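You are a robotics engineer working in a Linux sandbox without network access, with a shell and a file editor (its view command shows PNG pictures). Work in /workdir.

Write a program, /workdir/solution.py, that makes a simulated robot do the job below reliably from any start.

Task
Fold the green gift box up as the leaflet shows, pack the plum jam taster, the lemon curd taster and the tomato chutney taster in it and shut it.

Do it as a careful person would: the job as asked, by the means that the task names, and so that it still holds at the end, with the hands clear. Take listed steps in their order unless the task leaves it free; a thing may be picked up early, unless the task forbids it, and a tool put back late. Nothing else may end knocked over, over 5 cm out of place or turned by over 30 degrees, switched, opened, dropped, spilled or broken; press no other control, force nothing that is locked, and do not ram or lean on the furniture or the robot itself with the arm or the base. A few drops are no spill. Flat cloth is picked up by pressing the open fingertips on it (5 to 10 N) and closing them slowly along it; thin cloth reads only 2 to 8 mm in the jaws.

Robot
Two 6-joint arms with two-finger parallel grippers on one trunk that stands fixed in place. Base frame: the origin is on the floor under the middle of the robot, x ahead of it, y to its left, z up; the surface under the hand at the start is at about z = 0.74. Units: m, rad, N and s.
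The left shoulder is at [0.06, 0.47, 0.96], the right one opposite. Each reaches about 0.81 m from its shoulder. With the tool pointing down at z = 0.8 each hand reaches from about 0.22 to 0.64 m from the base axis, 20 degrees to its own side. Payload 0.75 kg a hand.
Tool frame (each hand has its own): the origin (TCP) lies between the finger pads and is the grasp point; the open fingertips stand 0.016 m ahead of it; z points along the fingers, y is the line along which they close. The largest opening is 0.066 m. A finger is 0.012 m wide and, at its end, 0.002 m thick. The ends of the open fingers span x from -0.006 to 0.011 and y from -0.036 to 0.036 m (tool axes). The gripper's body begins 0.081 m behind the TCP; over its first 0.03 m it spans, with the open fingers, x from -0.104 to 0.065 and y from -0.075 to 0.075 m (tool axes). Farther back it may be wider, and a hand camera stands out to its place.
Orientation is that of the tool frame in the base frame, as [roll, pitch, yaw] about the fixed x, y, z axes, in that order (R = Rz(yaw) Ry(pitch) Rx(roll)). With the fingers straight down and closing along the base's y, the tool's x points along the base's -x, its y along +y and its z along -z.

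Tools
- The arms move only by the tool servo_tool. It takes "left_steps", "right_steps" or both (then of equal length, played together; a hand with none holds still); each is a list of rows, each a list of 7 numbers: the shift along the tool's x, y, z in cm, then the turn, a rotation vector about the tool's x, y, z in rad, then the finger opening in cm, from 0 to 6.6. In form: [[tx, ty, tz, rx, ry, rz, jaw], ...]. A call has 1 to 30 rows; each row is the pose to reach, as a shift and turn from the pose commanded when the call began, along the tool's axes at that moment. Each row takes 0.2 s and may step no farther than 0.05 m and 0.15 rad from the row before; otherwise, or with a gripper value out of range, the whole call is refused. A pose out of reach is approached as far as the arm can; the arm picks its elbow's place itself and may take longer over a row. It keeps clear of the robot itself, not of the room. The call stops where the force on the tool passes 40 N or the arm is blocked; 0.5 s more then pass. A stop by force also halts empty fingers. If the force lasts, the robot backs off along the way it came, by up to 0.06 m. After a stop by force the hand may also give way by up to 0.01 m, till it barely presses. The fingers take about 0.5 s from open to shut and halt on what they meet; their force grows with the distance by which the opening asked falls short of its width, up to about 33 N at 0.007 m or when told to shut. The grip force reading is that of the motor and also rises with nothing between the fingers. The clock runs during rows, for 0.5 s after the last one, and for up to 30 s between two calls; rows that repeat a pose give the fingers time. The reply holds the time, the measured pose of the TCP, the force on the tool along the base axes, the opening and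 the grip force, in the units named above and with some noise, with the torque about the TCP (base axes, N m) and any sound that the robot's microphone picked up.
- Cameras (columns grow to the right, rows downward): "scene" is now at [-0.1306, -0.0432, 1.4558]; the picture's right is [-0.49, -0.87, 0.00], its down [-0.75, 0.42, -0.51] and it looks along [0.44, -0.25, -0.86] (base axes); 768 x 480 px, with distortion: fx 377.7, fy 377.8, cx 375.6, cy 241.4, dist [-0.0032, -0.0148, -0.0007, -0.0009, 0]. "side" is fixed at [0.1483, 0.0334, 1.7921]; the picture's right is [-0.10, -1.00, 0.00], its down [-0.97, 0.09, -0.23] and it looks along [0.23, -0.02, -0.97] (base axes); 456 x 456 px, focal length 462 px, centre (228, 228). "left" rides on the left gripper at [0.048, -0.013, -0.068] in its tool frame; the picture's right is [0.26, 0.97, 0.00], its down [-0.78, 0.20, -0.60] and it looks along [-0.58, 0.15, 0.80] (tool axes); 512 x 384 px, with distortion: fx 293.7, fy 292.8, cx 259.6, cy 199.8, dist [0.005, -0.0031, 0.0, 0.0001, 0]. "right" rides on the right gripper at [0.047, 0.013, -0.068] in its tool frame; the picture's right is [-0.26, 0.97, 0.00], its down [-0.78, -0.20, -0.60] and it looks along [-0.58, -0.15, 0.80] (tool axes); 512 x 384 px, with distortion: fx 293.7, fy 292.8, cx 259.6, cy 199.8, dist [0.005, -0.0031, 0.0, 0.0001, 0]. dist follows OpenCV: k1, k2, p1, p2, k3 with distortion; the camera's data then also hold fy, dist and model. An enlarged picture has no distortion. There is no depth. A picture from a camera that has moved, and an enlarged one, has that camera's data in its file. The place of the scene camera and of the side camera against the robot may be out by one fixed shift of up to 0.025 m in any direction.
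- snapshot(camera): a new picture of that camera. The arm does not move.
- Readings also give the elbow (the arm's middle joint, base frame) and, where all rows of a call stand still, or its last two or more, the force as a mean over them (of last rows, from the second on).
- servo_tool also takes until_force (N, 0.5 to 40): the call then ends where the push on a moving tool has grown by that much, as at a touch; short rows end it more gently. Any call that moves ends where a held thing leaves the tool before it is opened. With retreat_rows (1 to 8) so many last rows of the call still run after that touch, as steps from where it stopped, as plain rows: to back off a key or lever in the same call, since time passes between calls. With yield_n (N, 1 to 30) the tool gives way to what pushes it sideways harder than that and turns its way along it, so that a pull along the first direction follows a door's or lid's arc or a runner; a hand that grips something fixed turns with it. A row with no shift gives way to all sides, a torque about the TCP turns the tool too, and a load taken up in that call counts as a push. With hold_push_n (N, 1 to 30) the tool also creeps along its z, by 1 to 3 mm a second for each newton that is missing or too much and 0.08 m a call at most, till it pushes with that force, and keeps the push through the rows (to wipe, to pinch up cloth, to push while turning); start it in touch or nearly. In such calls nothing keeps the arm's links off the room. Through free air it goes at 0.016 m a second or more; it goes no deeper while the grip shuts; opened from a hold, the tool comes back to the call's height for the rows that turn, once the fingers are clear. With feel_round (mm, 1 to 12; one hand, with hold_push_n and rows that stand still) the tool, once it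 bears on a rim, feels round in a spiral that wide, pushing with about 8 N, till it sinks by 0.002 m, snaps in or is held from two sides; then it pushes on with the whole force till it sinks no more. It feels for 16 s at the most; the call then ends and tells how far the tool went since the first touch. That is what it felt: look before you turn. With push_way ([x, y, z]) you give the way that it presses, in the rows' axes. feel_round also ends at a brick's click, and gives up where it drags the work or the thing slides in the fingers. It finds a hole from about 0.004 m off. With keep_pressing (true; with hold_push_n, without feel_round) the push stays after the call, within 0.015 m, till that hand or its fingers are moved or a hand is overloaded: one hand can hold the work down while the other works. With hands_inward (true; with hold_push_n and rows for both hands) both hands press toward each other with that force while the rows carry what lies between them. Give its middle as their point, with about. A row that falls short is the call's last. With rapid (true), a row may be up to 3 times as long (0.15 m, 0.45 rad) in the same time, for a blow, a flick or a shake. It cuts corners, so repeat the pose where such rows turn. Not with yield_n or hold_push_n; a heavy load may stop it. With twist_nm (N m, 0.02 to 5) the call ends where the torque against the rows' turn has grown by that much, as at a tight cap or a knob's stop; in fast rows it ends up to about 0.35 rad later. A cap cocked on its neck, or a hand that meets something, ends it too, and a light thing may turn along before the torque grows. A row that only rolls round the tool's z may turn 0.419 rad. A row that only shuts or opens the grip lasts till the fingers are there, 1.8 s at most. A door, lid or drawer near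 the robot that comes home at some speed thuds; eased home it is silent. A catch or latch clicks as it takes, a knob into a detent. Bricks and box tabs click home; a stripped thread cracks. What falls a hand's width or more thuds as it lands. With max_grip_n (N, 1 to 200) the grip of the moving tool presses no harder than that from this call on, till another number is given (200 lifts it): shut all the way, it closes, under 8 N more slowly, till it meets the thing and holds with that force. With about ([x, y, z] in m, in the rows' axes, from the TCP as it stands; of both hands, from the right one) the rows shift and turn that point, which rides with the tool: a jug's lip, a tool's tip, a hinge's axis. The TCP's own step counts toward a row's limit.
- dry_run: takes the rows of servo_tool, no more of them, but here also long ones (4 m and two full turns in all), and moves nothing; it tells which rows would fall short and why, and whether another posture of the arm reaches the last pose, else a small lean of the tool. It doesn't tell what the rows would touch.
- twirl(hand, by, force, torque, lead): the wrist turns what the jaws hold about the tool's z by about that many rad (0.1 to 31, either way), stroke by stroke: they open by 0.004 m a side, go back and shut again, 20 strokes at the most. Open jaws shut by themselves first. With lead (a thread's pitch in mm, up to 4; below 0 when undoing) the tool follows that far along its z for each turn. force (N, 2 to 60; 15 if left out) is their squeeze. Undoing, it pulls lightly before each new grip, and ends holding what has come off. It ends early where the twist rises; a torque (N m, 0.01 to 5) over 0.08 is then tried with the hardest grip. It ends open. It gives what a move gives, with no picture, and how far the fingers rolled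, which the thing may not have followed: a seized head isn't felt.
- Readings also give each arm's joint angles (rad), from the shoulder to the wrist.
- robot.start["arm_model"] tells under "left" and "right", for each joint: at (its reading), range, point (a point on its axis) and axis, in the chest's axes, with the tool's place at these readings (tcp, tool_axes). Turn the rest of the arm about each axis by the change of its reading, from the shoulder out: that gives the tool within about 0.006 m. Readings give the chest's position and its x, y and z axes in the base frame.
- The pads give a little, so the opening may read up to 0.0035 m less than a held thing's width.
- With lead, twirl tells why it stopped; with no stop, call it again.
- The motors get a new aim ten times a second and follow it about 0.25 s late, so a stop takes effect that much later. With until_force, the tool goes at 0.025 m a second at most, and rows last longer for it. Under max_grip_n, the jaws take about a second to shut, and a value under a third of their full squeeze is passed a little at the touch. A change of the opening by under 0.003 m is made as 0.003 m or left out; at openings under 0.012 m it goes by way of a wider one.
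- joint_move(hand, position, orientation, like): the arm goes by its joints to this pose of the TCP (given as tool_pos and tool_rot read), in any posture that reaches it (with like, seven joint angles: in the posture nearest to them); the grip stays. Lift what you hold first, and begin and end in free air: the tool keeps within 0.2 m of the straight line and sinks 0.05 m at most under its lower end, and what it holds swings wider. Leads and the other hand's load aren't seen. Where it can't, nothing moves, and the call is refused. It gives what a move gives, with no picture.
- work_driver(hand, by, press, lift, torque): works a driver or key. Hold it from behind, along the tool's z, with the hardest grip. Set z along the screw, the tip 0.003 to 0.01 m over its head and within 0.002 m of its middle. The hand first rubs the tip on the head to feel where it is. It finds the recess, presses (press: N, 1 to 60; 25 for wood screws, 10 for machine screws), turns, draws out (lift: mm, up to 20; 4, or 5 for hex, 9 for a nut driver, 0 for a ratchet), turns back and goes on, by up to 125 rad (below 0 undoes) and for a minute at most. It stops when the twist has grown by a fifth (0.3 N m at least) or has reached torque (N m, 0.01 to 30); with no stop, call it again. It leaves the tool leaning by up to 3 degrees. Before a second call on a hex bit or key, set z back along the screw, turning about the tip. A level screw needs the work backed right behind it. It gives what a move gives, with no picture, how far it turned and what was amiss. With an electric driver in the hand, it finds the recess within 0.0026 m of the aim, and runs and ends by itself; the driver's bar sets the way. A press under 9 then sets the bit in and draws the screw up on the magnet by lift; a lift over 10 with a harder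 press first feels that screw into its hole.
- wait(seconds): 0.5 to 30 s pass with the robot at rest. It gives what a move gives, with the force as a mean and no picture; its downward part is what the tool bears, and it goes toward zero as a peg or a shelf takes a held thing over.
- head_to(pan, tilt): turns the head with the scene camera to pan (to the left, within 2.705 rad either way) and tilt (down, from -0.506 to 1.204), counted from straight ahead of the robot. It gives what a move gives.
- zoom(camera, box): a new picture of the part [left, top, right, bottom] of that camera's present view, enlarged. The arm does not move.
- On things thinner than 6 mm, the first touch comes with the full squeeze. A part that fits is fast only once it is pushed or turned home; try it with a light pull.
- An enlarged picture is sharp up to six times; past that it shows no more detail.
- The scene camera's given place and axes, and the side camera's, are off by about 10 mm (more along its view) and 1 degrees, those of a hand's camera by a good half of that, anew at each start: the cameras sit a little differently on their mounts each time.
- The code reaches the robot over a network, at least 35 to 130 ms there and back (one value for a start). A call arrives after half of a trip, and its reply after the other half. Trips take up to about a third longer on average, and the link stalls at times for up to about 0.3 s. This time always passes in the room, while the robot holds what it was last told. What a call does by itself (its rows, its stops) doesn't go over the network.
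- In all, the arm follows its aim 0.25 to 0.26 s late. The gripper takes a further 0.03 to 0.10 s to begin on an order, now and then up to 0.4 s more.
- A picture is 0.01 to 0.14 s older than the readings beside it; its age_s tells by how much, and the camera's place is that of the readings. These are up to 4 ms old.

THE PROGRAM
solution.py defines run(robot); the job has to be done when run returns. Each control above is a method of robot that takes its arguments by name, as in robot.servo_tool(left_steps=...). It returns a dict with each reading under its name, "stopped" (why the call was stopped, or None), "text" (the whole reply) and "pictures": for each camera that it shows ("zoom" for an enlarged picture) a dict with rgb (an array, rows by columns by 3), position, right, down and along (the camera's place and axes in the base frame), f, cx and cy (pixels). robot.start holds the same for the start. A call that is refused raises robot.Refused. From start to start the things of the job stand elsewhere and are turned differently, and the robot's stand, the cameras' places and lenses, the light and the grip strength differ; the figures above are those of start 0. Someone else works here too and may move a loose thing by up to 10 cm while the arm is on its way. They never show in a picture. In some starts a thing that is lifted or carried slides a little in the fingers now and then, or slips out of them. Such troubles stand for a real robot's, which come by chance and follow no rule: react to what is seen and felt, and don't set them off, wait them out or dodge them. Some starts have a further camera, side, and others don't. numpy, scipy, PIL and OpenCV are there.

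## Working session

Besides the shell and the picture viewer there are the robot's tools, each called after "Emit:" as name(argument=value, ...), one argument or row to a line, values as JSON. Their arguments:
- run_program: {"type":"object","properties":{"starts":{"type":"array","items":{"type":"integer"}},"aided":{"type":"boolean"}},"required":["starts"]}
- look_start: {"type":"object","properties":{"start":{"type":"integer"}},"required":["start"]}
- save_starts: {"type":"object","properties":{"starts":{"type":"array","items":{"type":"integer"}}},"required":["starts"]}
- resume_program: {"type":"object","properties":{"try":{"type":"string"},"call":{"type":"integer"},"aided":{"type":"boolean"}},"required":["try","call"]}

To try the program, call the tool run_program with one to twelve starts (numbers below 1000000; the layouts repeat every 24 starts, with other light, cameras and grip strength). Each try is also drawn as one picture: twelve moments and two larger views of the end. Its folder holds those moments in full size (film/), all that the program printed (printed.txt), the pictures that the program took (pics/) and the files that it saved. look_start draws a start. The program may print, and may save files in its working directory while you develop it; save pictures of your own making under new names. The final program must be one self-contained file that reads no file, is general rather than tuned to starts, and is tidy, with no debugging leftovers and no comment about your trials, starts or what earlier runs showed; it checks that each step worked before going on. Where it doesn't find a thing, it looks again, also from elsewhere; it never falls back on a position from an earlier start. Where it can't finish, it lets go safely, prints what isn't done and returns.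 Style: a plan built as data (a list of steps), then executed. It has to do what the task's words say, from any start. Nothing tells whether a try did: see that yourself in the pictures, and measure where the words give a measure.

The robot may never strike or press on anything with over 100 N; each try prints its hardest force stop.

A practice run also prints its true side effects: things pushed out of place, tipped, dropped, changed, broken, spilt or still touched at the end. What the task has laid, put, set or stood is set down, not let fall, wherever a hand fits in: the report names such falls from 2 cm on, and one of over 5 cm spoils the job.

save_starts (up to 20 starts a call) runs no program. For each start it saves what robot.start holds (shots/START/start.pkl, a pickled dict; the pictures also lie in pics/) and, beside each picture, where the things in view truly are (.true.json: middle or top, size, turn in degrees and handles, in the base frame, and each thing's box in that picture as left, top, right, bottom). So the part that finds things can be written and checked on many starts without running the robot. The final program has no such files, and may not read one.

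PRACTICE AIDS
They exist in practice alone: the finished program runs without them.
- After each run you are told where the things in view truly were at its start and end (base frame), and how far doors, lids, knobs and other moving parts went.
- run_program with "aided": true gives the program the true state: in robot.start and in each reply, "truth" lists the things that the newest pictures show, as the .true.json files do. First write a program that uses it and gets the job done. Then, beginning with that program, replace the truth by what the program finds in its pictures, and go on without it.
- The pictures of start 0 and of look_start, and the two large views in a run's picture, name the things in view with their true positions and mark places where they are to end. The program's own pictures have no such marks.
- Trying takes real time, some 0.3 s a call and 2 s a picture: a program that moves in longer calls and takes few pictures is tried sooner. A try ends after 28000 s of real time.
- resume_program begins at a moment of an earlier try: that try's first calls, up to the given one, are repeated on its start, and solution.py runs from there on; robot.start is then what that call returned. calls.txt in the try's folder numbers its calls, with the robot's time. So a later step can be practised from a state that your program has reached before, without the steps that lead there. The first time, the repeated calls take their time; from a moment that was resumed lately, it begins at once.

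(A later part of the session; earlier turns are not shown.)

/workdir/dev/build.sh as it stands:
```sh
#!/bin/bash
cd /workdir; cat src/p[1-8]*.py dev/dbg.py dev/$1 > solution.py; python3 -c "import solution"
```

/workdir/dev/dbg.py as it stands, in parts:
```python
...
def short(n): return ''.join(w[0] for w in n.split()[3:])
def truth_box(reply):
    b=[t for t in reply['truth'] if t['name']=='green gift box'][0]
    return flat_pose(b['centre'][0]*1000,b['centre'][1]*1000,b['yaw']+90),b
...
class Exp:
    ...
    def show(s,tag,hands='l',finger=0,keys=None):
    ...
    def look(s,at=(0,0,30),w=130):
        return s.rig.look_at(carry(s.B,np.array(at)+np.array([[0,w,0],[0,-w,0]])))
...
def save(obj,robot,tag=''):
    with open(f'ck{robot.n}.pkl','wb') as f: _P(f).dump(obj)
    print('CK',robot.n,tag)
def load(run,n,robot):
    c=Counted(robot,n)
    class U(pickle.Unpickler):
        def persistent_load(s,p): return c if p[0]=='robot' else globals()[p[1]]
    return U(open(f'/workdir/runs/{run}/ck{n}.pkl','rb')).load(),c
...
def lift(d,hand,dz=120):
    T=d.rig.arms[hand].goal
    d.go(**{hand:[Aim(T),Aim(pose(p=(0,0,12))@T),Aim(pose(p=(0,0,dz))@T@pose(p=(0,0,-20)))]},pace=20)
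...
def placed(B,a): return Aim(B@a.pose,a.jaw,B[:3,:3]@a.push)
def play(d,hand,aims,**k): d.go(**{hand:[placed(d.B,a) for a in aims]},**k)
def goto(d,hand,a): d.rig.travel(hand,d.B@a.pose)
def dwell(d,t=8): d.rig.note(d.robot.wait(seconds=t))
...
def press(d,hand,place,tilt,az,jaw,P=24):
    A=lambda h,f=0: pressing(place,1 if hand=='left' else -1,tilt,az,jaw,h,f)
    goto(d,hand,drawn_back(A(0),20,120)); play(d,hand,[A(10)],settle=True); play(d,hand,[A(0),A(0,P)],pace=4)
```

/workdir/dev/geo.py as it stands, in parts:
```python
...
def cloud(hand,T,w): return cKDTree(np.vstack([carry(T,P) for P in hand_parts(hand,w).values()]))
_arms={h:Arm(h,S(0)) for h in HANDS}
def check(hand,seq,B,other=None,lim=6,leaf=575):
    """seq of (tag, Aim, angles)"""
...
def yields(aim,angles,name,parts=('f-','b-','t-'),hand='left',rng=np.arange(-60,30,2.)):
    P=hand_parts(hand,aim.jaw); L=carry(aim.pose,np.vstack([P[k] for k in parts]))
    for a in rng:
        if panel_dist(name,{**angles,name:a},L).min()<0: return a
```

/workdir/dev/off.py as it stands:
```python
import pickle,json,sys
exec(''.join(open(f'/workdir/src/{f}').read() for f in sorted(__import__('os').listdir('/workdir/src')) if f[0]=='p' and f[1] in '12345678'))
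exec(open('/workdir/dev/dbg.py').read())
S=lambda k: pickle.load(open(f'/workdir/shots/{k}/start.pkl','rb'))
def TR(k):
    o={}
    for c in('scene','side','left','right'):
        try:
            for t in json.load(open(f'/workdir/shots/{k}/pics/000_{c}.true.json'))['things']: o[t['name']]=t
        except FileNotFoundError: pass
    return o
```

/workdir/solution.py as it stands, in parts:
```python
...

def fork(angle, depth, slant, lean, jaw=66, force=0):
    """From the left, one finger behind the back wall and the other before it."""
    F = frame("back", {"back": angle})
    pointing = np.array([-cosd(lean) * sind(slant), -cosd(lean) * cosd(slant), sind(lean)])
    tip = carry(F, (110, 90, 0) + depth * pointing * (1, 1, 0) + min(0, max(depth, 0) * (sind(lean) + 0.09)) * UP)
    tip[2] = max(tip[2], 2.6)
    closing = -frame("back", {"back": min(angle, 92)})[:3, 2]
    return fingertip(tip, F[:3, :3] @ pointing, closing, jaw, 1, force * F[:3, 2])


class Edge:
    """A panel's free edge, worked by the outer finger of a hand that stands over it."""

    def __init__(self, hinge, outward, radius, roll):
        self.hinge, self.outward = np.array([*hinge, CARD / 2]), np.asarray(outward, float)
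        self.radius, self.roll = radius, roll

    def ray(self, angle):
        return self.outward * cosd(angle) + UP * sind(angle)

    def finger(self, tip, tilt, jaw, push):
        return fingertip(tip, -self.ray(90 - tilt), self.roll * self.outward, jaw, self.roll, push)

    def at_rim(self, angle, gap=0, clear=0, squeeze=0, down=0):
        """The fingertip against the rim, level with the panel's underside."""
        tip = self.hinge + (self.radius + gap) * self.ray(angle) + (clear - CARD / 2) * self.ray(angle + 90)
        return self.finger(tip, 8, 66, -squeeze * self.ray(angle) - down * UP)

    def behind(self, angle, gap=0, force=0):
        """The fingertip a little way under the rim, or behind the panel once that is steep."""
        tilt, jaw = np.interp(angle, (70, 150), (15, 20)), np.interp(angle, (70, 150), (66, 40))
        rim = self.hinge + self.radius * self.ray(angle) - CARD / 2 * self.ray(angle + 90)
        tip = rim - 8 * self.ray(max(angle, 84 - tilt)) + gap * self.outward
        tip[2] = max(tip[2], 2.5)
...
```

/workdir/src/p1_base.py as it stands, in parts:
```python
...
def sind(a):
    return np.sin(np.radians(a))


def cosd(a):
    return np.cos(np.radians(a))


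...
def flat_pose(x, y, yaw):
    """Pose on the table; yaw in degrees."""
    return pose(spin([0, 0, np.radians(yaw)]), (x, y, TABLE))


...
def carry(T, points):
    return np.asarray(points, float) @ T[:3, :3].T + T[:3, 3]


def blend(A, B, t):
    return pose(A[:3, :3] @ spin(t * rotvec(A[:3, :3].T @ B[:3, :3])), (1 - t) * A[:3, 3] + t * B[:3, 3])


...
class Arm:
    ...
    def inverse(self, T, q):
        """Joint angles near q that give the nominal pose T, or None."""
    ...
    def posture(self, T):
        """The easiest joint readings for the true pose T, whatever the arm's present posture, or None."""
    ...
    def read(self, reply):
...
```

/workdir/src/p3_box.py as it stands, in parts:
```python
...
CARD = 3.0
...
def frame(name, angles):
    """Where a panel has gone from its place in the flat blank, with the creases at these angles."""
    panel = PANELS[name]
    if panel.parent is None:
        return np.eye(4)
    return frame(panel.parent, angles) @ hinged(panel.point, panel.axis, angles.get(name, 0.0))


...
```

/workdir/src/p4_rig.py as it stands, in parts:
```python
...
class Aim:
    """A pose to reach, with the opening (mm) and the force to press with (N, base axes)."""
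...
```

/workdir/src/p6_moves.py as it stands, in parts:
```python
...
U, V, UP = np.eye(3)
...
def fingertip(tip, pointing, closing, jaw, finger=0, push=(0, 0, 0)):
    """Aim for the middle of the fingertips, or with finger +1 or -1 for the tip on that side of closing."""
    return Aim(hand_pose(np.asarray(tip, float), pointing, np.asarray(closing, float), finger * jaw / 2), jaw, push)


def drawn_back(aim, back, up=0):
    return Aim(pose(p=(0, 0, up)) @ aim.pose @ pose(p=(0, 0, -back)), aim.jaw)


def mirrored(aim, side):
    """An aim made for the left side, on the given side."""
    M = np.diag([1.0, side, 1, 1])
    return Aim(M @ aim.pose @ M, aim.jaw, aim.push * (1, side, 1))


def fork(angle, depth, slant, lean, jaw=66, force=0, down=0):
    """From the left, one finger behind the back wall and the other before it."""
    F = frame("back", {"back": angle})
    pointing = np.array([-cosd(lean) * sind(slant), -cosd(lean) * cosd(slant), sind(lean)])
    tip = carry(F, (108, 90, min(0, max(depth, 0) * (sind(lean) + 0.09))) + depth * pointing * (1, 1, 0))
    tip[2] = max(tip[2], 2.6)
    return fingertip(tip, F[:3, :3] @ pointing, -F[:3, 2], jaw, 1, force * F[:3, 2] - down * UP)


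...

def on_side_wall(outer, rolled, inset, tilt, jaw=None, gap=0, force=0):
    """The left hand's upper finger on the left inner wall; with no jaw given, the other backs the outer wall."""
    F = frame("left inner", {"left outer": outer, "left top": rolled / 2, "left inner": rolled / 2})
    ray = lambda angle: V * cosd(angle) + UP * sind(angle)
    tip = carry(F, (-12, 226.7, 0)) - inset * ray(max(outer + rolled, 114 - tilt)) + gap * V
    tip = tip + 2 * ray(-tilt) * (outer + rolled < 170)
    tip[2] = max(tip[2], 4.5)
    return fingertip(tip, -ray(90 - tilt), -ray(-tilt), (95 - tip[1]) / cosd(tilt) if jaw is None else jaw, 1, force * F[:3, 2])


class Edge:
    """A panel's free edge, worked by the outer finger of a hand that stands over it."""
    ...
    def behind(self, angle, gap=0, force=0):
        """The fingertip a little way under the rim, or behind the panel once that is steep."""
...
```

```bash
cd /workdir && python3 - <<'EOF'
s=open('src/p6_moves.py').read()
a=s.index('def fork'); b=s.index('def on_side_wall')
s=s[:a]+'''def fork(angle, depth, slant, lean, jaw=66, force=0):
    """From the left, one finger behind the back wall and the other before it."""
    F = frame("back", {"back": angle})
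    pointing = np.array([-cosd(lean) * sind(slant), -cosd(lean) * cosd(slant), sind(lean)])
    lag = max(angle - 100, 0)
    clear = 5 * sind(lag) - min(0, max(depth, 0) * (sind(lean) + 0.09))
    tip = carry(F, (103, 90, -clear) + depth * pointing * (1, 1, 0))
    tip[2] = max(tip[2], 2.6)
    closing = -frame("back", {"back": angle - lag})[:3, 2]
    return fingertip(tip, F[:3, :3] @ pointing, closing, jaw, 1, force * F[:3, 2])


def astride(F, point, pointing, inside, outside):
    """The fingertips that far inside and outside of a panel's middle plane, with the hand's camera on top."""
    pointing, normal = F[:3, :3] @ pointing, F[:3, 2]
    middle = carry(F, (*point, CARD / 2)) + normal * (inside - outside) / 2
    return fingertip(middle, pointing, normal * -np.sign(np.cross(normal, pointing)[2]), inside + outside)


def at_ear(wall, angle, along, inside, outside):
    """The left hand at the crease between a wall and its left ear."""
    end, radius, slant = (1, 48, 18) if wall == "back" else (-1, 42, 35)
    pointing = -V * cosd(slant) - end * U * sind(slant)
    return astride(frame(wall, {wall: angle}), (end * (56.5 + radius), 90 + along), pointing, inside, outside)


def at_front_wall(angle, jaw, force=0):
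    """The left hand's hold on the front wall."""
    aim = astride(frame("front", {"front": angle}), (-107, 40), U * cosd(40) - V * sind(40), jaw / 2, jaw / 2)
    return Aim(aim.pose, jaw, -force * UP)


'''+s[b:]
open('src/p6_moves.py','w').write(s)
EOF
cat > dev/t14.py <<'EOF'
exec(open('/workdir/dev/geo.py').read())
B=flat_pose(375,215,0)
S2=[(34,-75,18,-8),(34,18,18,-8),(60,15,18,0),(75,12,18,14,30),(85,12,18,28,9),(100,12,18,24,10),(115,12,18,22,14),(130,12,20,20,24),(142,12,22,20,36)]
check('left',[(f'{s[0]}',placed(B,fork(*s)),{'back':s[0],'front':76,'left back ear':-25*(s[0]>80)}) for s in S2],B,lim=2)
print([(s[0],yields(fork(*s),{'back':s[0]},'left back ear'),yields(fork(*s),{'back':s[0]},'left wing')) for s in S2[3:]])
E=[(78,70,-30,36,0),(78,25,-30,36,0),(80,25,-6,12,15),(82,22,22,8,70),(85,4,30,7,95),(88,-19,28,4,125),(88,-19,11.5,1.5,155),(88,-19,44,6,95)]
for side,B in((1,flat_pose(375,215,0)),(-1,flat_pose(325,215,0))):
    h,o,nm=('left','right','left ') if side>0 else('right','left','right ')
    A={'front':88,'back':78}
    if side<0: A.update({'left front ear':92,'left back ear':92})
    H=placed(B,mirrored(at_front_wall(88,3),-side)); check(o,[('hold',H,A)],B,lim=3); hold=cloud(o,H.pose,3)
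    for w in('back','front'):
        print(nm+w)
        check(h,[(str(s[4]),placed(B,mirrored(at_ear(w,*s[:4]),side)),{**A,w:s[0],nm+w+' ear':s[4]}) for s in E],B,other=hold,lim=4)
        A[nm+w+' ear']=92
EOF
python3 dev/t14.py
```

```text
      34 [ 95 156  65] q -0.2 0.9 1.6 1.1 1.6 -1.5 
      34 [72 69 49] q -0.0 0.9 1.7 1.2 1.4 -1.6 f+:back-0,lbe-1 b+:lbe-0
      60 [50 76 54] q -0.1 0.8 1.8 1.2 1.4 -2.1 f+:back1,lbe1 t+:back-0
      75 [55 82 47] q -0.1 0.9 1.6 1.1 1.6 -2.3 t+:back-0
      85 [58 82 45] q -0.0 1.0 1.4 1.0 1.7 -2.3 t+:back-0 f-:back1,lbe1
     100 [46 82 44] q -0.0 0.9 1.7 1.0 1.5 -2.6 t+:back0
     115 [34 81 41] q -0.0 0.8 1.9 1.1 1.3 -2.7 f+:lbe2 t+:back0
     130 [20 81 35] q -0.0 0.7 2.1 1.3 1.2 -2.8 f+:lbe-1 t+:back0 f-:lw-1 b-:lw-1
     142 [ 8 80 28] q None f+:lbe-1 f-:lw-1 b-:lw-1
[(75, np.float64(24.0), None), (85, np.float64(-20.0), None), (100, np.float64(-12.0), None), (115, np.float64(-4.0), None), (130, np.float64(22.0), np.float64(-18.0)), (142, None, np.float64(-18.0))]
    hold [-58 -40  52] q 1.1 1.0 0.9 0.5 0.6 -0.8 f+:front1 t+:front-0 f-:front1 t-:front-0
left back
       0 [ 99 160  42] q -0.2 0.9 1.6 1.1 1.5 -2.4 
       0 [ 99 115  42] q -0.1 0.9 1.7 1.2 1.4 -2.4 
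      15 [ 74 115  47] q -0.2 0.8 1.8 1.2 1.4 -2.5 
      70 [ 56 112  50] q -0.2 0.8 1.9 1.3 1.4 -2.5 
      95 [49 94 50] q -0.1 0.8 2.0 1.3 1.3 -2.6 
     125 [46 71 50] q -0.1 0.8 2.0 1.4 1.3 -2.7 f+:back3 f-:lbe3 t-:lbe-1 d405:lw3
     155 [53 71 50] q -0.1 0.8 2.0 1.4 1.3 -2.7 f+:back1,lid3,lbe2,lw2 t+:back0 f-:lbe4 t-:lbe0 d405:lw3
      95 [39 71 50] q -0.1 0.7 2.0 1.4 1.3 -2.7 f-:lbe-1 d405:lw3
left front
       0 [-98 160  36] q -0.4 0.5 2.6 1.3 1.0 2.9 
       0 [-98 115  36] q -0.2 0.5 2.7 1.5 1.0 2.9 
      15 [-73 115  41] q None 
      70 [-55 112  44] q -0.1 0.5 2.5 -1.7 -1.0 0.1 
      95 [-49  94  44] q -0.1 0.5 2.4 -1.7 -1.0 0.2 
     125 [-46  71  44] q 0.0 0.5 2.4 -1.7 -1.0 0.3 f+:lfe1 t+:lfe-1 f-:front3
     155 [-53  71  44] q 0.0 0.5 2.4 -1.7 -1.0 0.2 f+:lfe2 t+:lfe-0 f-:front1,lfe2 t-:front-0
      95 [-39  71  44] q 0.0 0.5 2.4 -1.7 -1.0 0.3 f+:lfe-1
    hold [-58  40  52] q 0.4 0.2 2.6 1.6 0.6 -2.7 f+:front1 t+:front-0 f-:front1 t-:front-0
right back
       0 [  99 -160   42] q 0.7 1.0 1.3 1.8 0.9 -2.1 
       0 [  99 -115   42] q 0.8 1.1 1.2 1.8 0.8 -2.0 
      15 [  74 -115   47] q 0.8 1.0 1.3 1.9 0.8 -2.1 
      70 [  56 -112   50] q 0.8 1.0 1.4 2.0 0.8 -2.2 
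      95 [ 49 -94  50] q 0.9 1.0 1.3 2.0 0.8 -2.3 
     125 [ 46 -71  50] q 0.9 1.1 1.2 2.0 0.7 -2.3 f+:rbe3 t+:rbe-1 f-:back3 d405:rw3
     155 [ 53 -71  50] q 0.9 1.1 1.2 2.0 0.7 -2.3 f+:rbe4 t+:rbe0 f-:back1,lid3,rbe2,rw2 t-:back0 d405:rw3
      95 [ 39 -71  50] q 0.9 1.0 1.3 2.0 0.7 -2.3 f+:rbe-1 d405:rw3
right front
       0 [ -98 -160   36] q 1.2 0.7 2.0 -0.4 -0.5 -0.0 rail:slab-30 body:slab-2
       0 [ -98 -115   36] q 1.2 0.7 1.8 -0.5 -0.4 0.1 rail:slab-30 body:slab-2
      15 [ -73 -115   41] q 1.2 0.7 1.7 -0.7 -0.4 0.3 rail:slab-8
      70 [ -55 -112   44] q 1.1 0.8 1.7 -0.9 -0.4 0.5 
      95 [-49 -94  44] q 1.1 0.8 1.6 -1.1 -0.4 0.8 
     125 [-46 -71  44] q 1.1 0.9 1.4 -1.4 -0.4 1.1 f+:front3 f-:rfe1 t-:rfe-1
     155 [-53 -71  44] q 1.1 0.9 1.5 -1.3 -0.3 1.0 f+:front1,rfe2 t+:front-0 f-:rfe2 t-:rfe-0
      95 [-39 -71  44] q 1.1 0.9 1.4 -1.4 -0.4 1.1 f-:rfe-1
```

```bash
cd /workdir && cat > dev/t15.py <<'EOF'
exec(open('/workdir/dev/geo.py').read())
def qs(h,aims,B):
    arm=_arms[h]; out=[]
    q=arm.posture(B@aims[0].pose)
    if q is None: return None
    prev=B@aims[0].pose
    for a in aims:
        for t in np.linspace(.1,1,10):
            q=arm.inverse(blend(prev,B@a.pose,t),q)
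            if q is None: return None
            out.append(q)
        prev=B@a.pose
    out=np.array(out); return ' '.join(f'q{j}:{out[:,j].min():.1f}..{out[:,j].max():.1f}' for j in(1,3,4,5))
E=[(78,70,-30,36),(78,25,-30,36),(80,25,-6,12),(82,22,22,8),(85,4,30,7),(88,-19,28,4),(88,-19,11.5,1.5),(88,-19,44,6)]
def ear(slant,angle,along,i,o): return astride(frame('front',{'front':angle}),(-98.5,90+along),-V*cosd(slant)+U*sind(slant),i,o)
for h,sg in(('left',1),('right',-1)):
  for x in(375,325):
    for sl in(45,55,65,75):
        print(h,x,sl,qs(h,[mirrored(ear(sl,*s),sg) for s in E],flat_pose(x,215,0)))
EOF
python3 dev/t15.py
```

```text
left 375 45 q1:0.3..0.4 q3:-1.8..-1.5 q4:-0.8..-0.8 q5:-0.1..0.5
left 375 55 q1:0.2..0.3 q3:-2.0..-1.5 q4:-0.6..-0.6 q5:0.0..0.7
left 375 65 q1:0.1..0.2 q3:0.9..1.6 q4:0.4..0.5 q5:-2.9..-2.0
left 375 75 q1:0.0..0.2 q3:0.5..1.0 q4:0.2..0.5 q5:-2.4..-1.5
left 325 45 q1:0.3..0.3 q3:1.4..1.7 q4:0.8..0.8 q5:2.8..3.5
left 325 55 q1:0.1..0.2 q3:1.3..1.9 q4:0.6..0.6 q5:3.0..3.8
left 325 65 q1:-0.0..0.1 q3:-2.1..-1.2 q4:-0.5..-0.3 q5:0.1..1.1
left 325 75 q1:-0.1..0.1 q3:0.5..1.3 q4:0.1..0.4 q5:-2.5..-1.5
right 375 45 q1:0.7..0.9 q3:-2.3..-1.0 q4:-0.5..-0.2 q5:0.5..1.9
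right 375 55 q1:0.7..1.0 q3:0.2..0.5 q4:0.2..0.7 q5:-0.9..-0.6
right 375 65 q1:0.7..1.1 q3:-0.1..0.2 q4:0.4..1.0 q5:-0.6..-0.4
right 375 75 None
right 325 45 q1:0.6..0.9 q3:-2.2..-0.5 q4:-0.4..-0.1 q5:0.1..1.9
right 325 55 q1:0.6..0.9 q3:-0.0..0.4 q4:0.1..0.6 q5:-0.7..-0.3
right 325 65 q1:0.6..1.0 q3:-0.2..0.2 q4:0.4..0.8 q5:-0.5..-0.2
right 325 75 q1:0.7..1.2 q3:-0.2..0.1 q4:0.7..1.3 q5:-0.4..-0.1
```

```bash
cd /workdir && sed -i 's/lag = max(angle - 100, 0)/lag = max(angle - 94, 0)/; s/(-1, 42, 35)/(-1, 42, 68)/' src/p6_moves.py && cat >> dev/dbg.py <<'EOF'
NAMES={'fw':'front','bw':'back','l':'lid','tf':'flap'}
for _s in('left','right'): NAMES.update({_s[0]+'fe':_s+' front ear',_s[0]+'be':_s+' back ear',_s[0]+'ow':_s+' outer',_s[0]+'wt':_s+' top',_s[0]+'iw':_s+' inner',_s[0]+'lw':_s+' wing'})
def angles_now(d): return {NAMES[short(t['name'])]:t['now'] for t in d.rig.reply.get('truth',[]) if 'now' in t}
def tb(d): d.B=truth_box(d.rig.reply)[0]
def grip(d,hand): return f"w{d.rig.arms[hand].width:.1f} g{d.rig.reply[hand+'_gripper_force']:.0f}"
EOF
cat > dev/e28.py <<'EOF'
def run(robot):
    d,robot=load('034_start0',114,robot)
    K=('fw','bw','l','llw','lbe','rbe')
    sh=lambda t: d.show(t,'l',d.rig.arms['left'].width/2,K)
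    E=Edge((-55,40),-U,64,-1)
    play(d,'left',[E.behind(12,10)]+[E.behind(a) for a in (12,20,30,45,60,75,90,105,120,131)],pace=8); dwell(d); sh('front')
    play(d,'left',[E.behind(a) for a in (110,90,70,60)]+[drawn_back(E.behind(60),20,110)],pace=12)
    lift(d,'right'); tb(d); d.look((0,60,50),200)
    press(d,'right',(0,-152),45,90,60)
    goto(d,'left',drawn_back(fork(34,-75,18,-8),10,110))
    play(d,'left',[fork(34,-75,18,-8)],settle=True); save(d,robot,'beside')
    play(d,'left',[fork(34,18,18,-8)],pace=10); sh('in')
    for s in [(60,15,18,0,66,2),(75,12,18,14,30,3),(85,12,18,28,9,3),(100,12,18,24,10,3),(115,12,18,22,14,3),(130,12,20,23,24,4),(141,12,22,24,36,6)]:
        play(d,'left',[fork(*s)],pace=6)
        if s[0]==85: dwell(d,4)
        sh(str(s[0]))
    dwell(d); sh('dwell'); d.look((0,60,50),200)
    play(d,'left',[fork(120,12,20,20,40),fork(95,12,18,10,50),fork(65,12,18,0,60),fork(65,-75,18,0,60)],pace=10); sh('off')
    lift(d,'left'); lift(d,'right'); tb(d); save(d,robot,'walls')
EOF
dev/build.sh e28.py
```

```text
(no output)
```

Emit:
resume_program(
  try="034_start0",
  call=114,
  aided=true,
)

```text
start 0: the program ran to its end; ended at 263 s after 31 calls; force stops 0; side effects: none; picture: runs/039_start0/film.png
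truly, at the start (base frame, m): green gift box middle [0.322, 0.047, 0.741], turned -105.0 degrees; plum jam taster middle [0.404, -0.336, 0.764], turned 13.0 degrees; green gift box inside top [0.326, 0.046, 0.743], turned -105.0 degrees; lemon curd taster middle [0.39, -0.274, 0.764], turned 13.0 degrees; tomato chutney taster middle [0.376, -0.213, 0.764], turned 13.0 degrees; green gift box back wall middle [0.408, 0.024, 0.741], turned to -0.0 degrees (shut 90.0, open 0.0); green gift box right back ear middle [0.377, -0.087, 0.741], turned to 0.0 degrees (shut 90.0, open 0.0); green gift box right outer wall middle [0.29, -0.075, 0.741], turned to -0.0 degrees (shut 90.0, open 0.0); taster tray middle [0.39, -0.274, 0.746], turned 13.0 degrees; green gift box right wall top middle [0.281, -0.11, 0.741], turned to 0.0 degrees (shut 90.0, open 0.0); green gift box front wall middle [0.236, 0.069, 0.741], turned to 0.0 degrees (shut 90.0, open 0.0); green gift box lid middle [0.493, 0.002, 0.741], turned to -0.0 degrees (shut 90.0, open 0.0); green gift box right front ear middle [0.208, -0.042, 0.741], turned to -0.0 degrees (shut 90.0, open 0.0); green gift box right lid wing middle [0.466, -0.1, 0.741], turned to 0.0 degrees (shut 90.0, open 0.0); green gift box right inner wall middle [0.272, -0.144, 0.741], turned to 0.0 degrees (shut 90.0, open 0.0); green gift box left back ear middle [0.436, 0.136, 0.741], turned to 0.0 degrees (shut 90.0, open 0.0)
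truly, at the end (base frame, m): green gift box middle [0.349, 0.219, 0.742], turned -84.0 degrees; plum jam taster middle [0.404, -0.336, 0.764], turned 13.0 degrees; green gift box inside top [0.353, 0.22, 0.743], turned -84.0 degrees; lemon curd taster middle [0.39, -0.274, 0.764], turned 13.0 degrees; tomato chutney taster middle [0.376, -0.213, 0.764], turned 13.0 degrees; green gift box left lid wing middle [0.478, 0.34, 0.826], turned to 0.5 degrees (shut 90.0, open 0.0); green gift box right front ear middle [0.298, 0.098, 0.772], turned to -1.2 degrees (shut 90.0, open 0.0); green gift box right inner wall middle [0.371, 0.023, 0.742], turned to -0.0 degrees (shut 90.0, open 0.0); green gift box right wall top middle [0.367, 0.058, 0.742], turned to 1.3 degrees (shut 90.0, open 0.0); green gift box right outer wall middle [0.363, 0.094, 0.742], turned to -0.0 degrees (shut 90.0, open 0.0); green gift box right back ear middle [0.44, 0.114, 0.763], turned to -0.0 degrees (shut 90.0, open 0.0); green gift box right lid wing middle [0.502, 0.13, 0.825], turned to -0.8 degrees (shut 90.0, open 0.0); green gift box left back ear middle [0.416, 0.342, 0.762], turned to -3.6 degrees (shut 90.0, open 0.0); green gift box tuck flap middle [0.55, 0.242, 0.884], turned to -0.0 degrees (shut 90.0, open 0.0); green gift box lid middle [0.49, 0.235, 0.826], turned to 0.0 degrees (shut 90.0, open 0.0); green gift box front wall middle [0.285, 0.212, 0.773], turned to 76.1 degrees (shut 90.0, open 0.0)
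truly, parts that move: green gift box back wall turns from 90 (shut) to 0 (open) degrees: -0 at the start, -0 to 92.1 on the way, 44.4 at the end; green gift box right back ear turns from 90 (shut) to 0 (open) degrees: 0 at the start, 0 to 0.1 on the way, -0 at the end; green gift box right outer wall turns from 90 (shut) to 0 (open) degrees: -0 at the start, -0.1 to 2.1 on the way, -0 at the end; green gift box right wall top turns from 90 (shut) to 0 (open) degrees: 0 at the start, 0 to 1.6 on the way, 1.3 at the end; green gift box front wall turns from 90 (shut) to 0 (open) degrees: 0 at the start, 0 to 130.3 on the way, 76.1 at the end; green gift box lid turns from 90 (shut) to 0 (open) degrees: -0 at the start, -0.5 to 0.1 on the way, 0 at the end; green gift box right front ear turns from 90 (shut) to 0 (open) degrees: -0 at the start, -5.7 to -0 on the way, -1.2 at the end; green gift box right lid wing turns from 90 (shut) to 0 (open) degrees: 0 at the start, -0.8 to 0 on the way, -0.8 at the end
front l goal[25 40 60] at[24.4 38.5 58.2] F[-5  2  3] | box [ 2 -2  1] 0 0 bw=43.7 fw=130.3 lbe=20.7 rbe=0.1
CK 131 beside
in l goal[92 73 23] at[92.6 72.4 24.2] F[ 3  0 -4] | box [0 0 2] 0 0 bw=43.6 l=-0.2 lbe=20.7 llw=0.7 rbe=0.1
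60 l goal[79 76 37] at[78.7 72.8 38.1] F[ 5 -1 -3] | box [0 0 4] 0 1 bw=59.8 l=-0.2 lbe=20.7 llw=0.7 rbe=0.1
75 l goal[69 79 42] at[63.3 77.  42.8] F[-2  0  1] | box [-8  2  5] 3 2 bw=66.4 l=-0.5 lbe=14.8 llw=0.7 rbe=0.0
85 l goal[63 79 44] at[56.9 79.1 42.6] F[-3  0  1] | box [-10   3   4] 4 2 bw=72.2 l=-0.5 lbe=-25.5 llw=0.7 rbe=-0.0
100 l goal[50 80 44] at[47.4 79.7 43. ] F[ 5 -1 -3] | box [-9  3  4] 3 1 bw=88.1 l=0.1 lbe=-20.9 llw=0.7 rbe=-0.0
115 l goal[41 79 42] at[39.7 83.3 41.3] F[ 6  1 -2] | box [-17   3   2] 6 0 bw=82.6 l=-0.2 lbe=-7.3 llw=0.7 rbe=-0.0
130 l goal[33 80 37] at[32.1 82.  36.7] F[ 5  2 -1] | box [-23   4   2] 8 0 bw=82.5 l=0.1 lbe=-3.6 llw=0.7 rbe=-0.0
141 l goal[27 80 32] at[25.1 82.7 31.4] F[6 5 1] | box [-23   4   2] 8 0 bw=91.7 lbe=-3.6 llw=3.4 rbe=-0.0
dwell l goal[27 80 32] at[23.8 82.8 31.3] F[5 4 1] | box [-24   4   2] 8 0 bw=92.1 lbe=-3.6 llw=2.8 rbe=-0.0
off l goal[ 88 161  64] at[ 87.8 161.3  62.4] F[-1  0 -2] | box [-24   4   2] 8 0 l=0.0 lbe=-3.6 llw=0.5 rbe=-0.0
CK 145 walls
```

```bash
cd /workdir && cat >> dev/geo.py <<'EOF'
def qs(h,aims,B):
    arm=_arms[h]; out=[]
    q=arm.posture(B@aims[0].pose)
    if q is None: q=arm.inverse(B@aims[0].pose,[0.8,1.0,1.3,1.7,0.8,-2.0])
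    if q is None: return None
    prev=B@aims[0].pose
    for a in aims:
        for t in np.linspace(.1,1,10):
            q=arm.inverse(blend(prev,B@a.pose,t),q)
            if q is None: return None
            out.append(q)
        prev=B@a.pose
    out=np.array(out); return f'q1<{out[:,1].max():.2f} '+' '.join(f'{out[:,j].min():.1f}..{out[:,j].max():.1f}' for j in(3,4,5))
EOF
cat > dev/t15.py <<'EOF'
exec(open('/workdir/dev/geo.py').read())
print(_arms['left'].limits[[1,3,5]].round(3).tolist())
E=[(78,70,-30,36),(78,25,-30,36),(80,25,-6,12),(82,22,22,8),(85,4,30,7),(88,-19,28,4),(88,-19,11.5,1.5),(88,-19,44,6)]
RF=[mirrored(fork(*s),-1) for s in[(36,-75,20,-8),(36,18,20,-8),(60,18,20,-2),(88,18,20,0,20)]]
I=[on_side_wall(*s) for s in[(0,20,14,45,0,20),(0,20,14,45,0),(35,28,14,45,10),(75,45,16,45,55),(90,62,18,45),(90,80,20,35),(90,100,20,30)]]
II=[on_side_wall(*s) for s in[(52,55,20,15,66),(90,62,18,15),(90,100,20,15),(90,125,20,10),(90,150,20,4),(90,180,18,0)]]
for x,yaw in((375,0),(375,-15),(375,-25),(335,0),(335,-15),(335,-25)):
    B=flat_pose(x,215,yaw); print(x,yaw)
    print('  Rfork',qs('right',RF,B),'| Lback',qs('left',[at_ear('back',*s) for s in E],B),'| Lfront',qs('left',[at_ear('front',*s) for s in E],B))
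    print('  Li',qs('left',I,B),'| Lii',qs('left',II,B),'| Rfront',qs('right',[mirrored(at_ear('front',*s),-1) for s in E],B),'| Ri',qs('right',[mirrored(a,-1) for a in I],B))
EOF
python3 dev/t15.py
```

```text
[[-1.815, 1.222], [-3.054, 3.054], [-3.054, 3.054]]
375 0
  Rfork None | Lback q1<0.91 1.1..1.4 1.3..1.5 -2.7..-2.4 | Lfront q1<0.23 0.8..1.5 0.3..0.5 -2.8..-1.9
  Li q1<0.58 0.9..1.2 0.7..1.0 2.0..2.6 | Lii q1<0.36 -0.0..0.4 0.6..0.8 3.0..3.6 | Rfront q1<1.20 -0.1..0.2 0.5..1.1 -0.5..-0.3 | Ri q1<1.11 0.3..1.6 0.5..0.9 2.5..4.0
375 -15
  Rfork q1<1.11 1.9..2.4 0.5..0.8 -2.5..-1.3 | Lback q1<1.10 1.0..1.2 1.4..1.7 -2.6..-2.2 | Lfront q1<0.31 0.6..1.0 0.5..0.7 -2.7..-2.0
  Li q1<0.73 0.7..0.9 0.8..1.2 2.1..2.5 | Lii q1<0.41 -0.0..0.4 0.7..0.9 2.8..3.3 | Rfront q1<1.20 -0.3..0.0 0.6..1.1 -0.1..0.2 | Ri q1<1.03 -3.0..-0.7 -0.8..-0.2 -1.1..1.3
375 -25
  Rfork q1<1.01 -0.8..-0.2 -0.8..-0.5 0.2..1.5 | Lback q1<1.29 1.0..1.1 1.6..1.9 -2.5..-2.0 | Lfront q1<0.37 0.6..0.8 0.6..0.8 -2.7..-2.1
  Li q1<0.86 0.6..0.8 1.0..1.4 2.2..2.5 | Lii q1<0.44 -0.0..0.4 0.7..1.0 2.7..3.2 | Rfront None | Ri q1<1.03 0.1..3.1 -0.8..-0.0 -4.7..-1.7
335 0
  Rfork q1<1.26 1.5..1.9 0.7..1.0 -2.2..-1.0 | Lback q1<0.84 1.1..1.4 1.3..1.5 -2.8..-2.5 | Lfront q1<0.16 0.8..1.8 0.3..0.5 -2.9..-1.9
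  Li q1<0.54 0.9..1.3 0.6..1.0 1.9..2.5 | Lii q1<0.29 -0.0..0.4 0.6..0.7 3.0..3.7 | Rfront q1<1.06 -0.2..0.1 0.5..1.0 -0.5..-0.2 | Ri q1<1.00 0.3..1.7 0.4..0.8 2.4..4.1
335 -15
  Rfork q1<1.03 -1.1..-0.6 -0.8..-0.6 0.4..1.7 | Lback q1<0.99 1.0..1.2 1.4..1.6 -2.7..-2.3 | Lfront q1<0.23 0.7..1.2 0.4..0.6 -2.8..-2.1
  Li q1<0.67 0.7..1.0 0.8..1.2 2.0..2.5 | Lii q1<0.33 -0.0..0.4 0.6..0.9 2.8..3.4 | Rfront q1<1.08 -0.4..-0.0 0.7..1.0 -0.1..0.3 | Ri q1<0.95 -3.0..-0.4 -0.7..-0.1 -1.3..1.4
335 -25
  Rfork q1<0.95 -0.6..-0.1 -0.8..-0.5 0.1..1.4 | Lback q1<1.13 1.0..1.1 1.5..1.8 -2.6..-2.2 | Lfront q1<0.28 0.6..0.9 0.6..0.7 -2.8..-2.2
  Li q1<0.77 0.6..0.8 0.9..1.3 2.1..2.4 | Lii q1<0.37 -0.0..0.4 0.6..0.9 2.7..3.2 | Rfront q1<1.17 -0.4..-0.1 0.8..1.1 0.2..0.6 | Ri q1<0.96 0.3..3.1 -0.7..-0.1 -4.6..-1.8
```

```bash
cd /workdir && ls -la . src dev | head -120 && wc -l src/*.py dev/dbg.py dev/geo.py
```

```text
.:
total 76
drwxr-xr-x  8 agent agent  4096 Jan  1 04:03 .
drwxr-xr-x 22 root  root   4096 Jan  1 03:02 ..
drwxr-xr-x  2 agent agent  4096 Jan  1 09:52 dev
drwxr-xr-x  2 agent agent  4096 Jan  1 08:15 pics
drwxr-xr-x 40 agent agent  4096 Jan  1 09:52 runs
drwxr-xr-x 26 agent agent  4096 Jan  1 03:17 shots
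-rw-r--r--  1 agent agent 43230 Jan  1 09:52 solution.py
drwxr-xr-x  2 agent agent  4096 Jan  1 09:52 src
drwxr-xr-x  3 agent agent  4096 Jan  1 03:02 start0

dev:
total 1640
drwxr-xr-x 2 agent agent   4096 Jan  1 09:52 .
drwxr-xr-x 8 agent agent   4096 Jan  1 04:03 ..
-rw-r--r-- 1 agent agent 710760 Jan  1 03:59 008_start0.pkl
-rw-r--r-- 1 agent agent 710976 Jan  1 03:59 008_start23.pkl
-rwxr-xr-x 1 agent agent    106 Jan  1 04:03 build.sh
-rw-r--r-- 1 agent agent   8625 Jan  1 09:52 dbg.py
-rw-r--r-- 1 agent agent  12390 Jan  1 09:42 dbg_old.py
-rw-r--r-- 1 agent agent    980 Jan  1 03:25 e1.py
-rw-r--r-- 1 agent agent    414 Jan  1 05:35 e10.py
-rw-r--r-- 1 agent agent   1237 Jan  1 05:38 e11.py
-rw-r--r-- 1 agent agent    426 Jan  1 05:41 e12.py
-rw-r--r-- 1 agent agent    321 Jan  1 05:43 e13.py
-rw-r--r-- 1 agent agent    609 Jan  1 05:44 e14.py
-rw-r--r-- 1 agent agent    771 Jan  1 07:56 e15.py
-rw-r--r-- 1 agent agent   1388 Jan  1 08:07 e16.py
-rw-r--r-- 1 agent agent   1135 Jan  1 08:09 e17.py
-rw-r--r-- 1 agent agent   1679 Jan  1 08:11 e18.py
-rw-r--r-- 1 agent agent   1194 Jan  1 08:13 e19.py
-rw-r--r-- 1 agent agent   1114 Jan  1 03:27 e2.py
-rw-r--r-- 1 agent agent    658 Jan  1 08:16 e20.py
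-rw-r--r-- 1 agent agent   1182 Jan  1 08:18 e21.py
-rw-r--r-- 1 agent agent   1109 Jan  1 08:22 e22.py
-rw-r--r-- 1 agent agent   1218 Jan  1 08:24 e23.py
-rw-r--r-- 1 agent agent    868 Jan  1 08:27 e24.py
-rw-r--r-- 1 agent agent    770 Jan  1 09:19 e25.py
-rw-r--r-- 1 agent agent    828 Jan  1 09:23 e26.py
-rw-r--r-- 1 agent agent    865 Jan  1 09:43 e27.py
-rw-r--r-- 1 agent agent   1175 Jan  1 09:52 e28.py
-rw-r--r-- 1 agent agent   1565 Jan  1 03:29 e3.py
-rw-r--r-- 1 agent agent    967 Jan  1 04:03 e4.py
-rw-r--r-- 1 agent agent    883 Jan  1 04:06 e5.py
-rw-r--r-- 1 agent agent    824 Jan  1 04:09 e6.py
-rw-r--r-- 1 agent agent    814 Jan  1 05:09 e7.py
-rw-r--r-- 1 agent agent   1422 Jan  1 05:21 e8.py
-rw-r--r-- 1 agent agent   1139 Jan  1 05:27 e9.py
-rw-r--r-- 1 agent agent   4936 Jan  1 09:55 geo.py
-rw-r--r-- 1 agent agent   1188 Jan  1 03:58 kin0.py
-rw-r--r-- 1 agent agent   4148 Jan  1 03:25 lib0.py
-rw-r--r-- 1 agent agent    775 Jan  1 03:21 mont.py
-rw-r--r-- 1 agent agent    513 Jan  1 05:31 off.py
-rw-r--r-- 1 agent agent    574 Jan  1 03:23 t1.py
-rw-r--r-- 1 agent agent   1055 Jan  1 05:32 t10.py
-rw-r--r-- 1 agent agent    322 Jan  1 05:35 t11.py
-rw-r--r-- 1 agent agent   1002 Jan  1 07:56 t12.py
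-rw-r--r-- 1 agent agent    396 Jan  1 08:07 t13.py
-rw-r--r-- 1 agent agent   1159 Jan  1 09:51 t14.py
-rw-r--r-- 1 agent agent   1009 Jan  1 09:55 t15.py
-rw-r--r-- 1 agent agent   1178 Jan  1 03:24 t2.py
-rw-r--r-- 1 agent agent    980 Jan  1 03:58 t3.py
-rw-r--r-- 1 agent agent   1512 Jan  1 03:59 t4.py
-rw-r--r-- 1 agent agent   2029 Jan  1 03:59 t5.py
-rw-r--r-- 1 agent agent   1174 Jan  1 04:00 t6.py
-rw-r--r-- 1 agent agent   1072 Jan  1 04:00 t7.py
-rw-r--r-- 1 agent agent   3393 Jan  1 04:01 t8.py
-rw-r--r-- 1 agent agent    659 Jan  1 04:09 t9.py
-rw-r--r-- 1 agent agent   1693 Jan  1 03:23 util.py
-rw-r--r-- 1 agent agent   3446 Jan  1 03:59 vis0.py

src:
total 56
drwxr-xr-x 2 agent agent 4096 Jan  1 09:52 .
drwxr-xr-x 8 agent agent 4096 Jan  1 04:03 ..
-rw-r--r-- 1 agent agent 8426 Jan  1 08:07 p1_base.py
-rw-r--r-- 1 agent agent 5590 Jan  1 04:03 p2_vision.py
-rw-r--r-- 1 agent agent 6158 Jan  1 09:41 p3_box.py
-rw-r--r-- 1 agent agent 6748 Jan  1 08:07 p4_rig.py
-rw-r--r-- 1 agent agent 1630 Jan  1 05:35 p5_find.py
-rw-r--r-- 1 agent agent 4878 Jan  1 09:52 p6_moves.py
  218 src/p1_base.py
  112 src/p2_vision.py
  141 src/p3_box.py
  145 src/p4_rig.py
   33 src/p5_find.py
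  100 src/p6_moves.py
  151 dev/dbg.py
   89 dev/geo.py
  989 total
```

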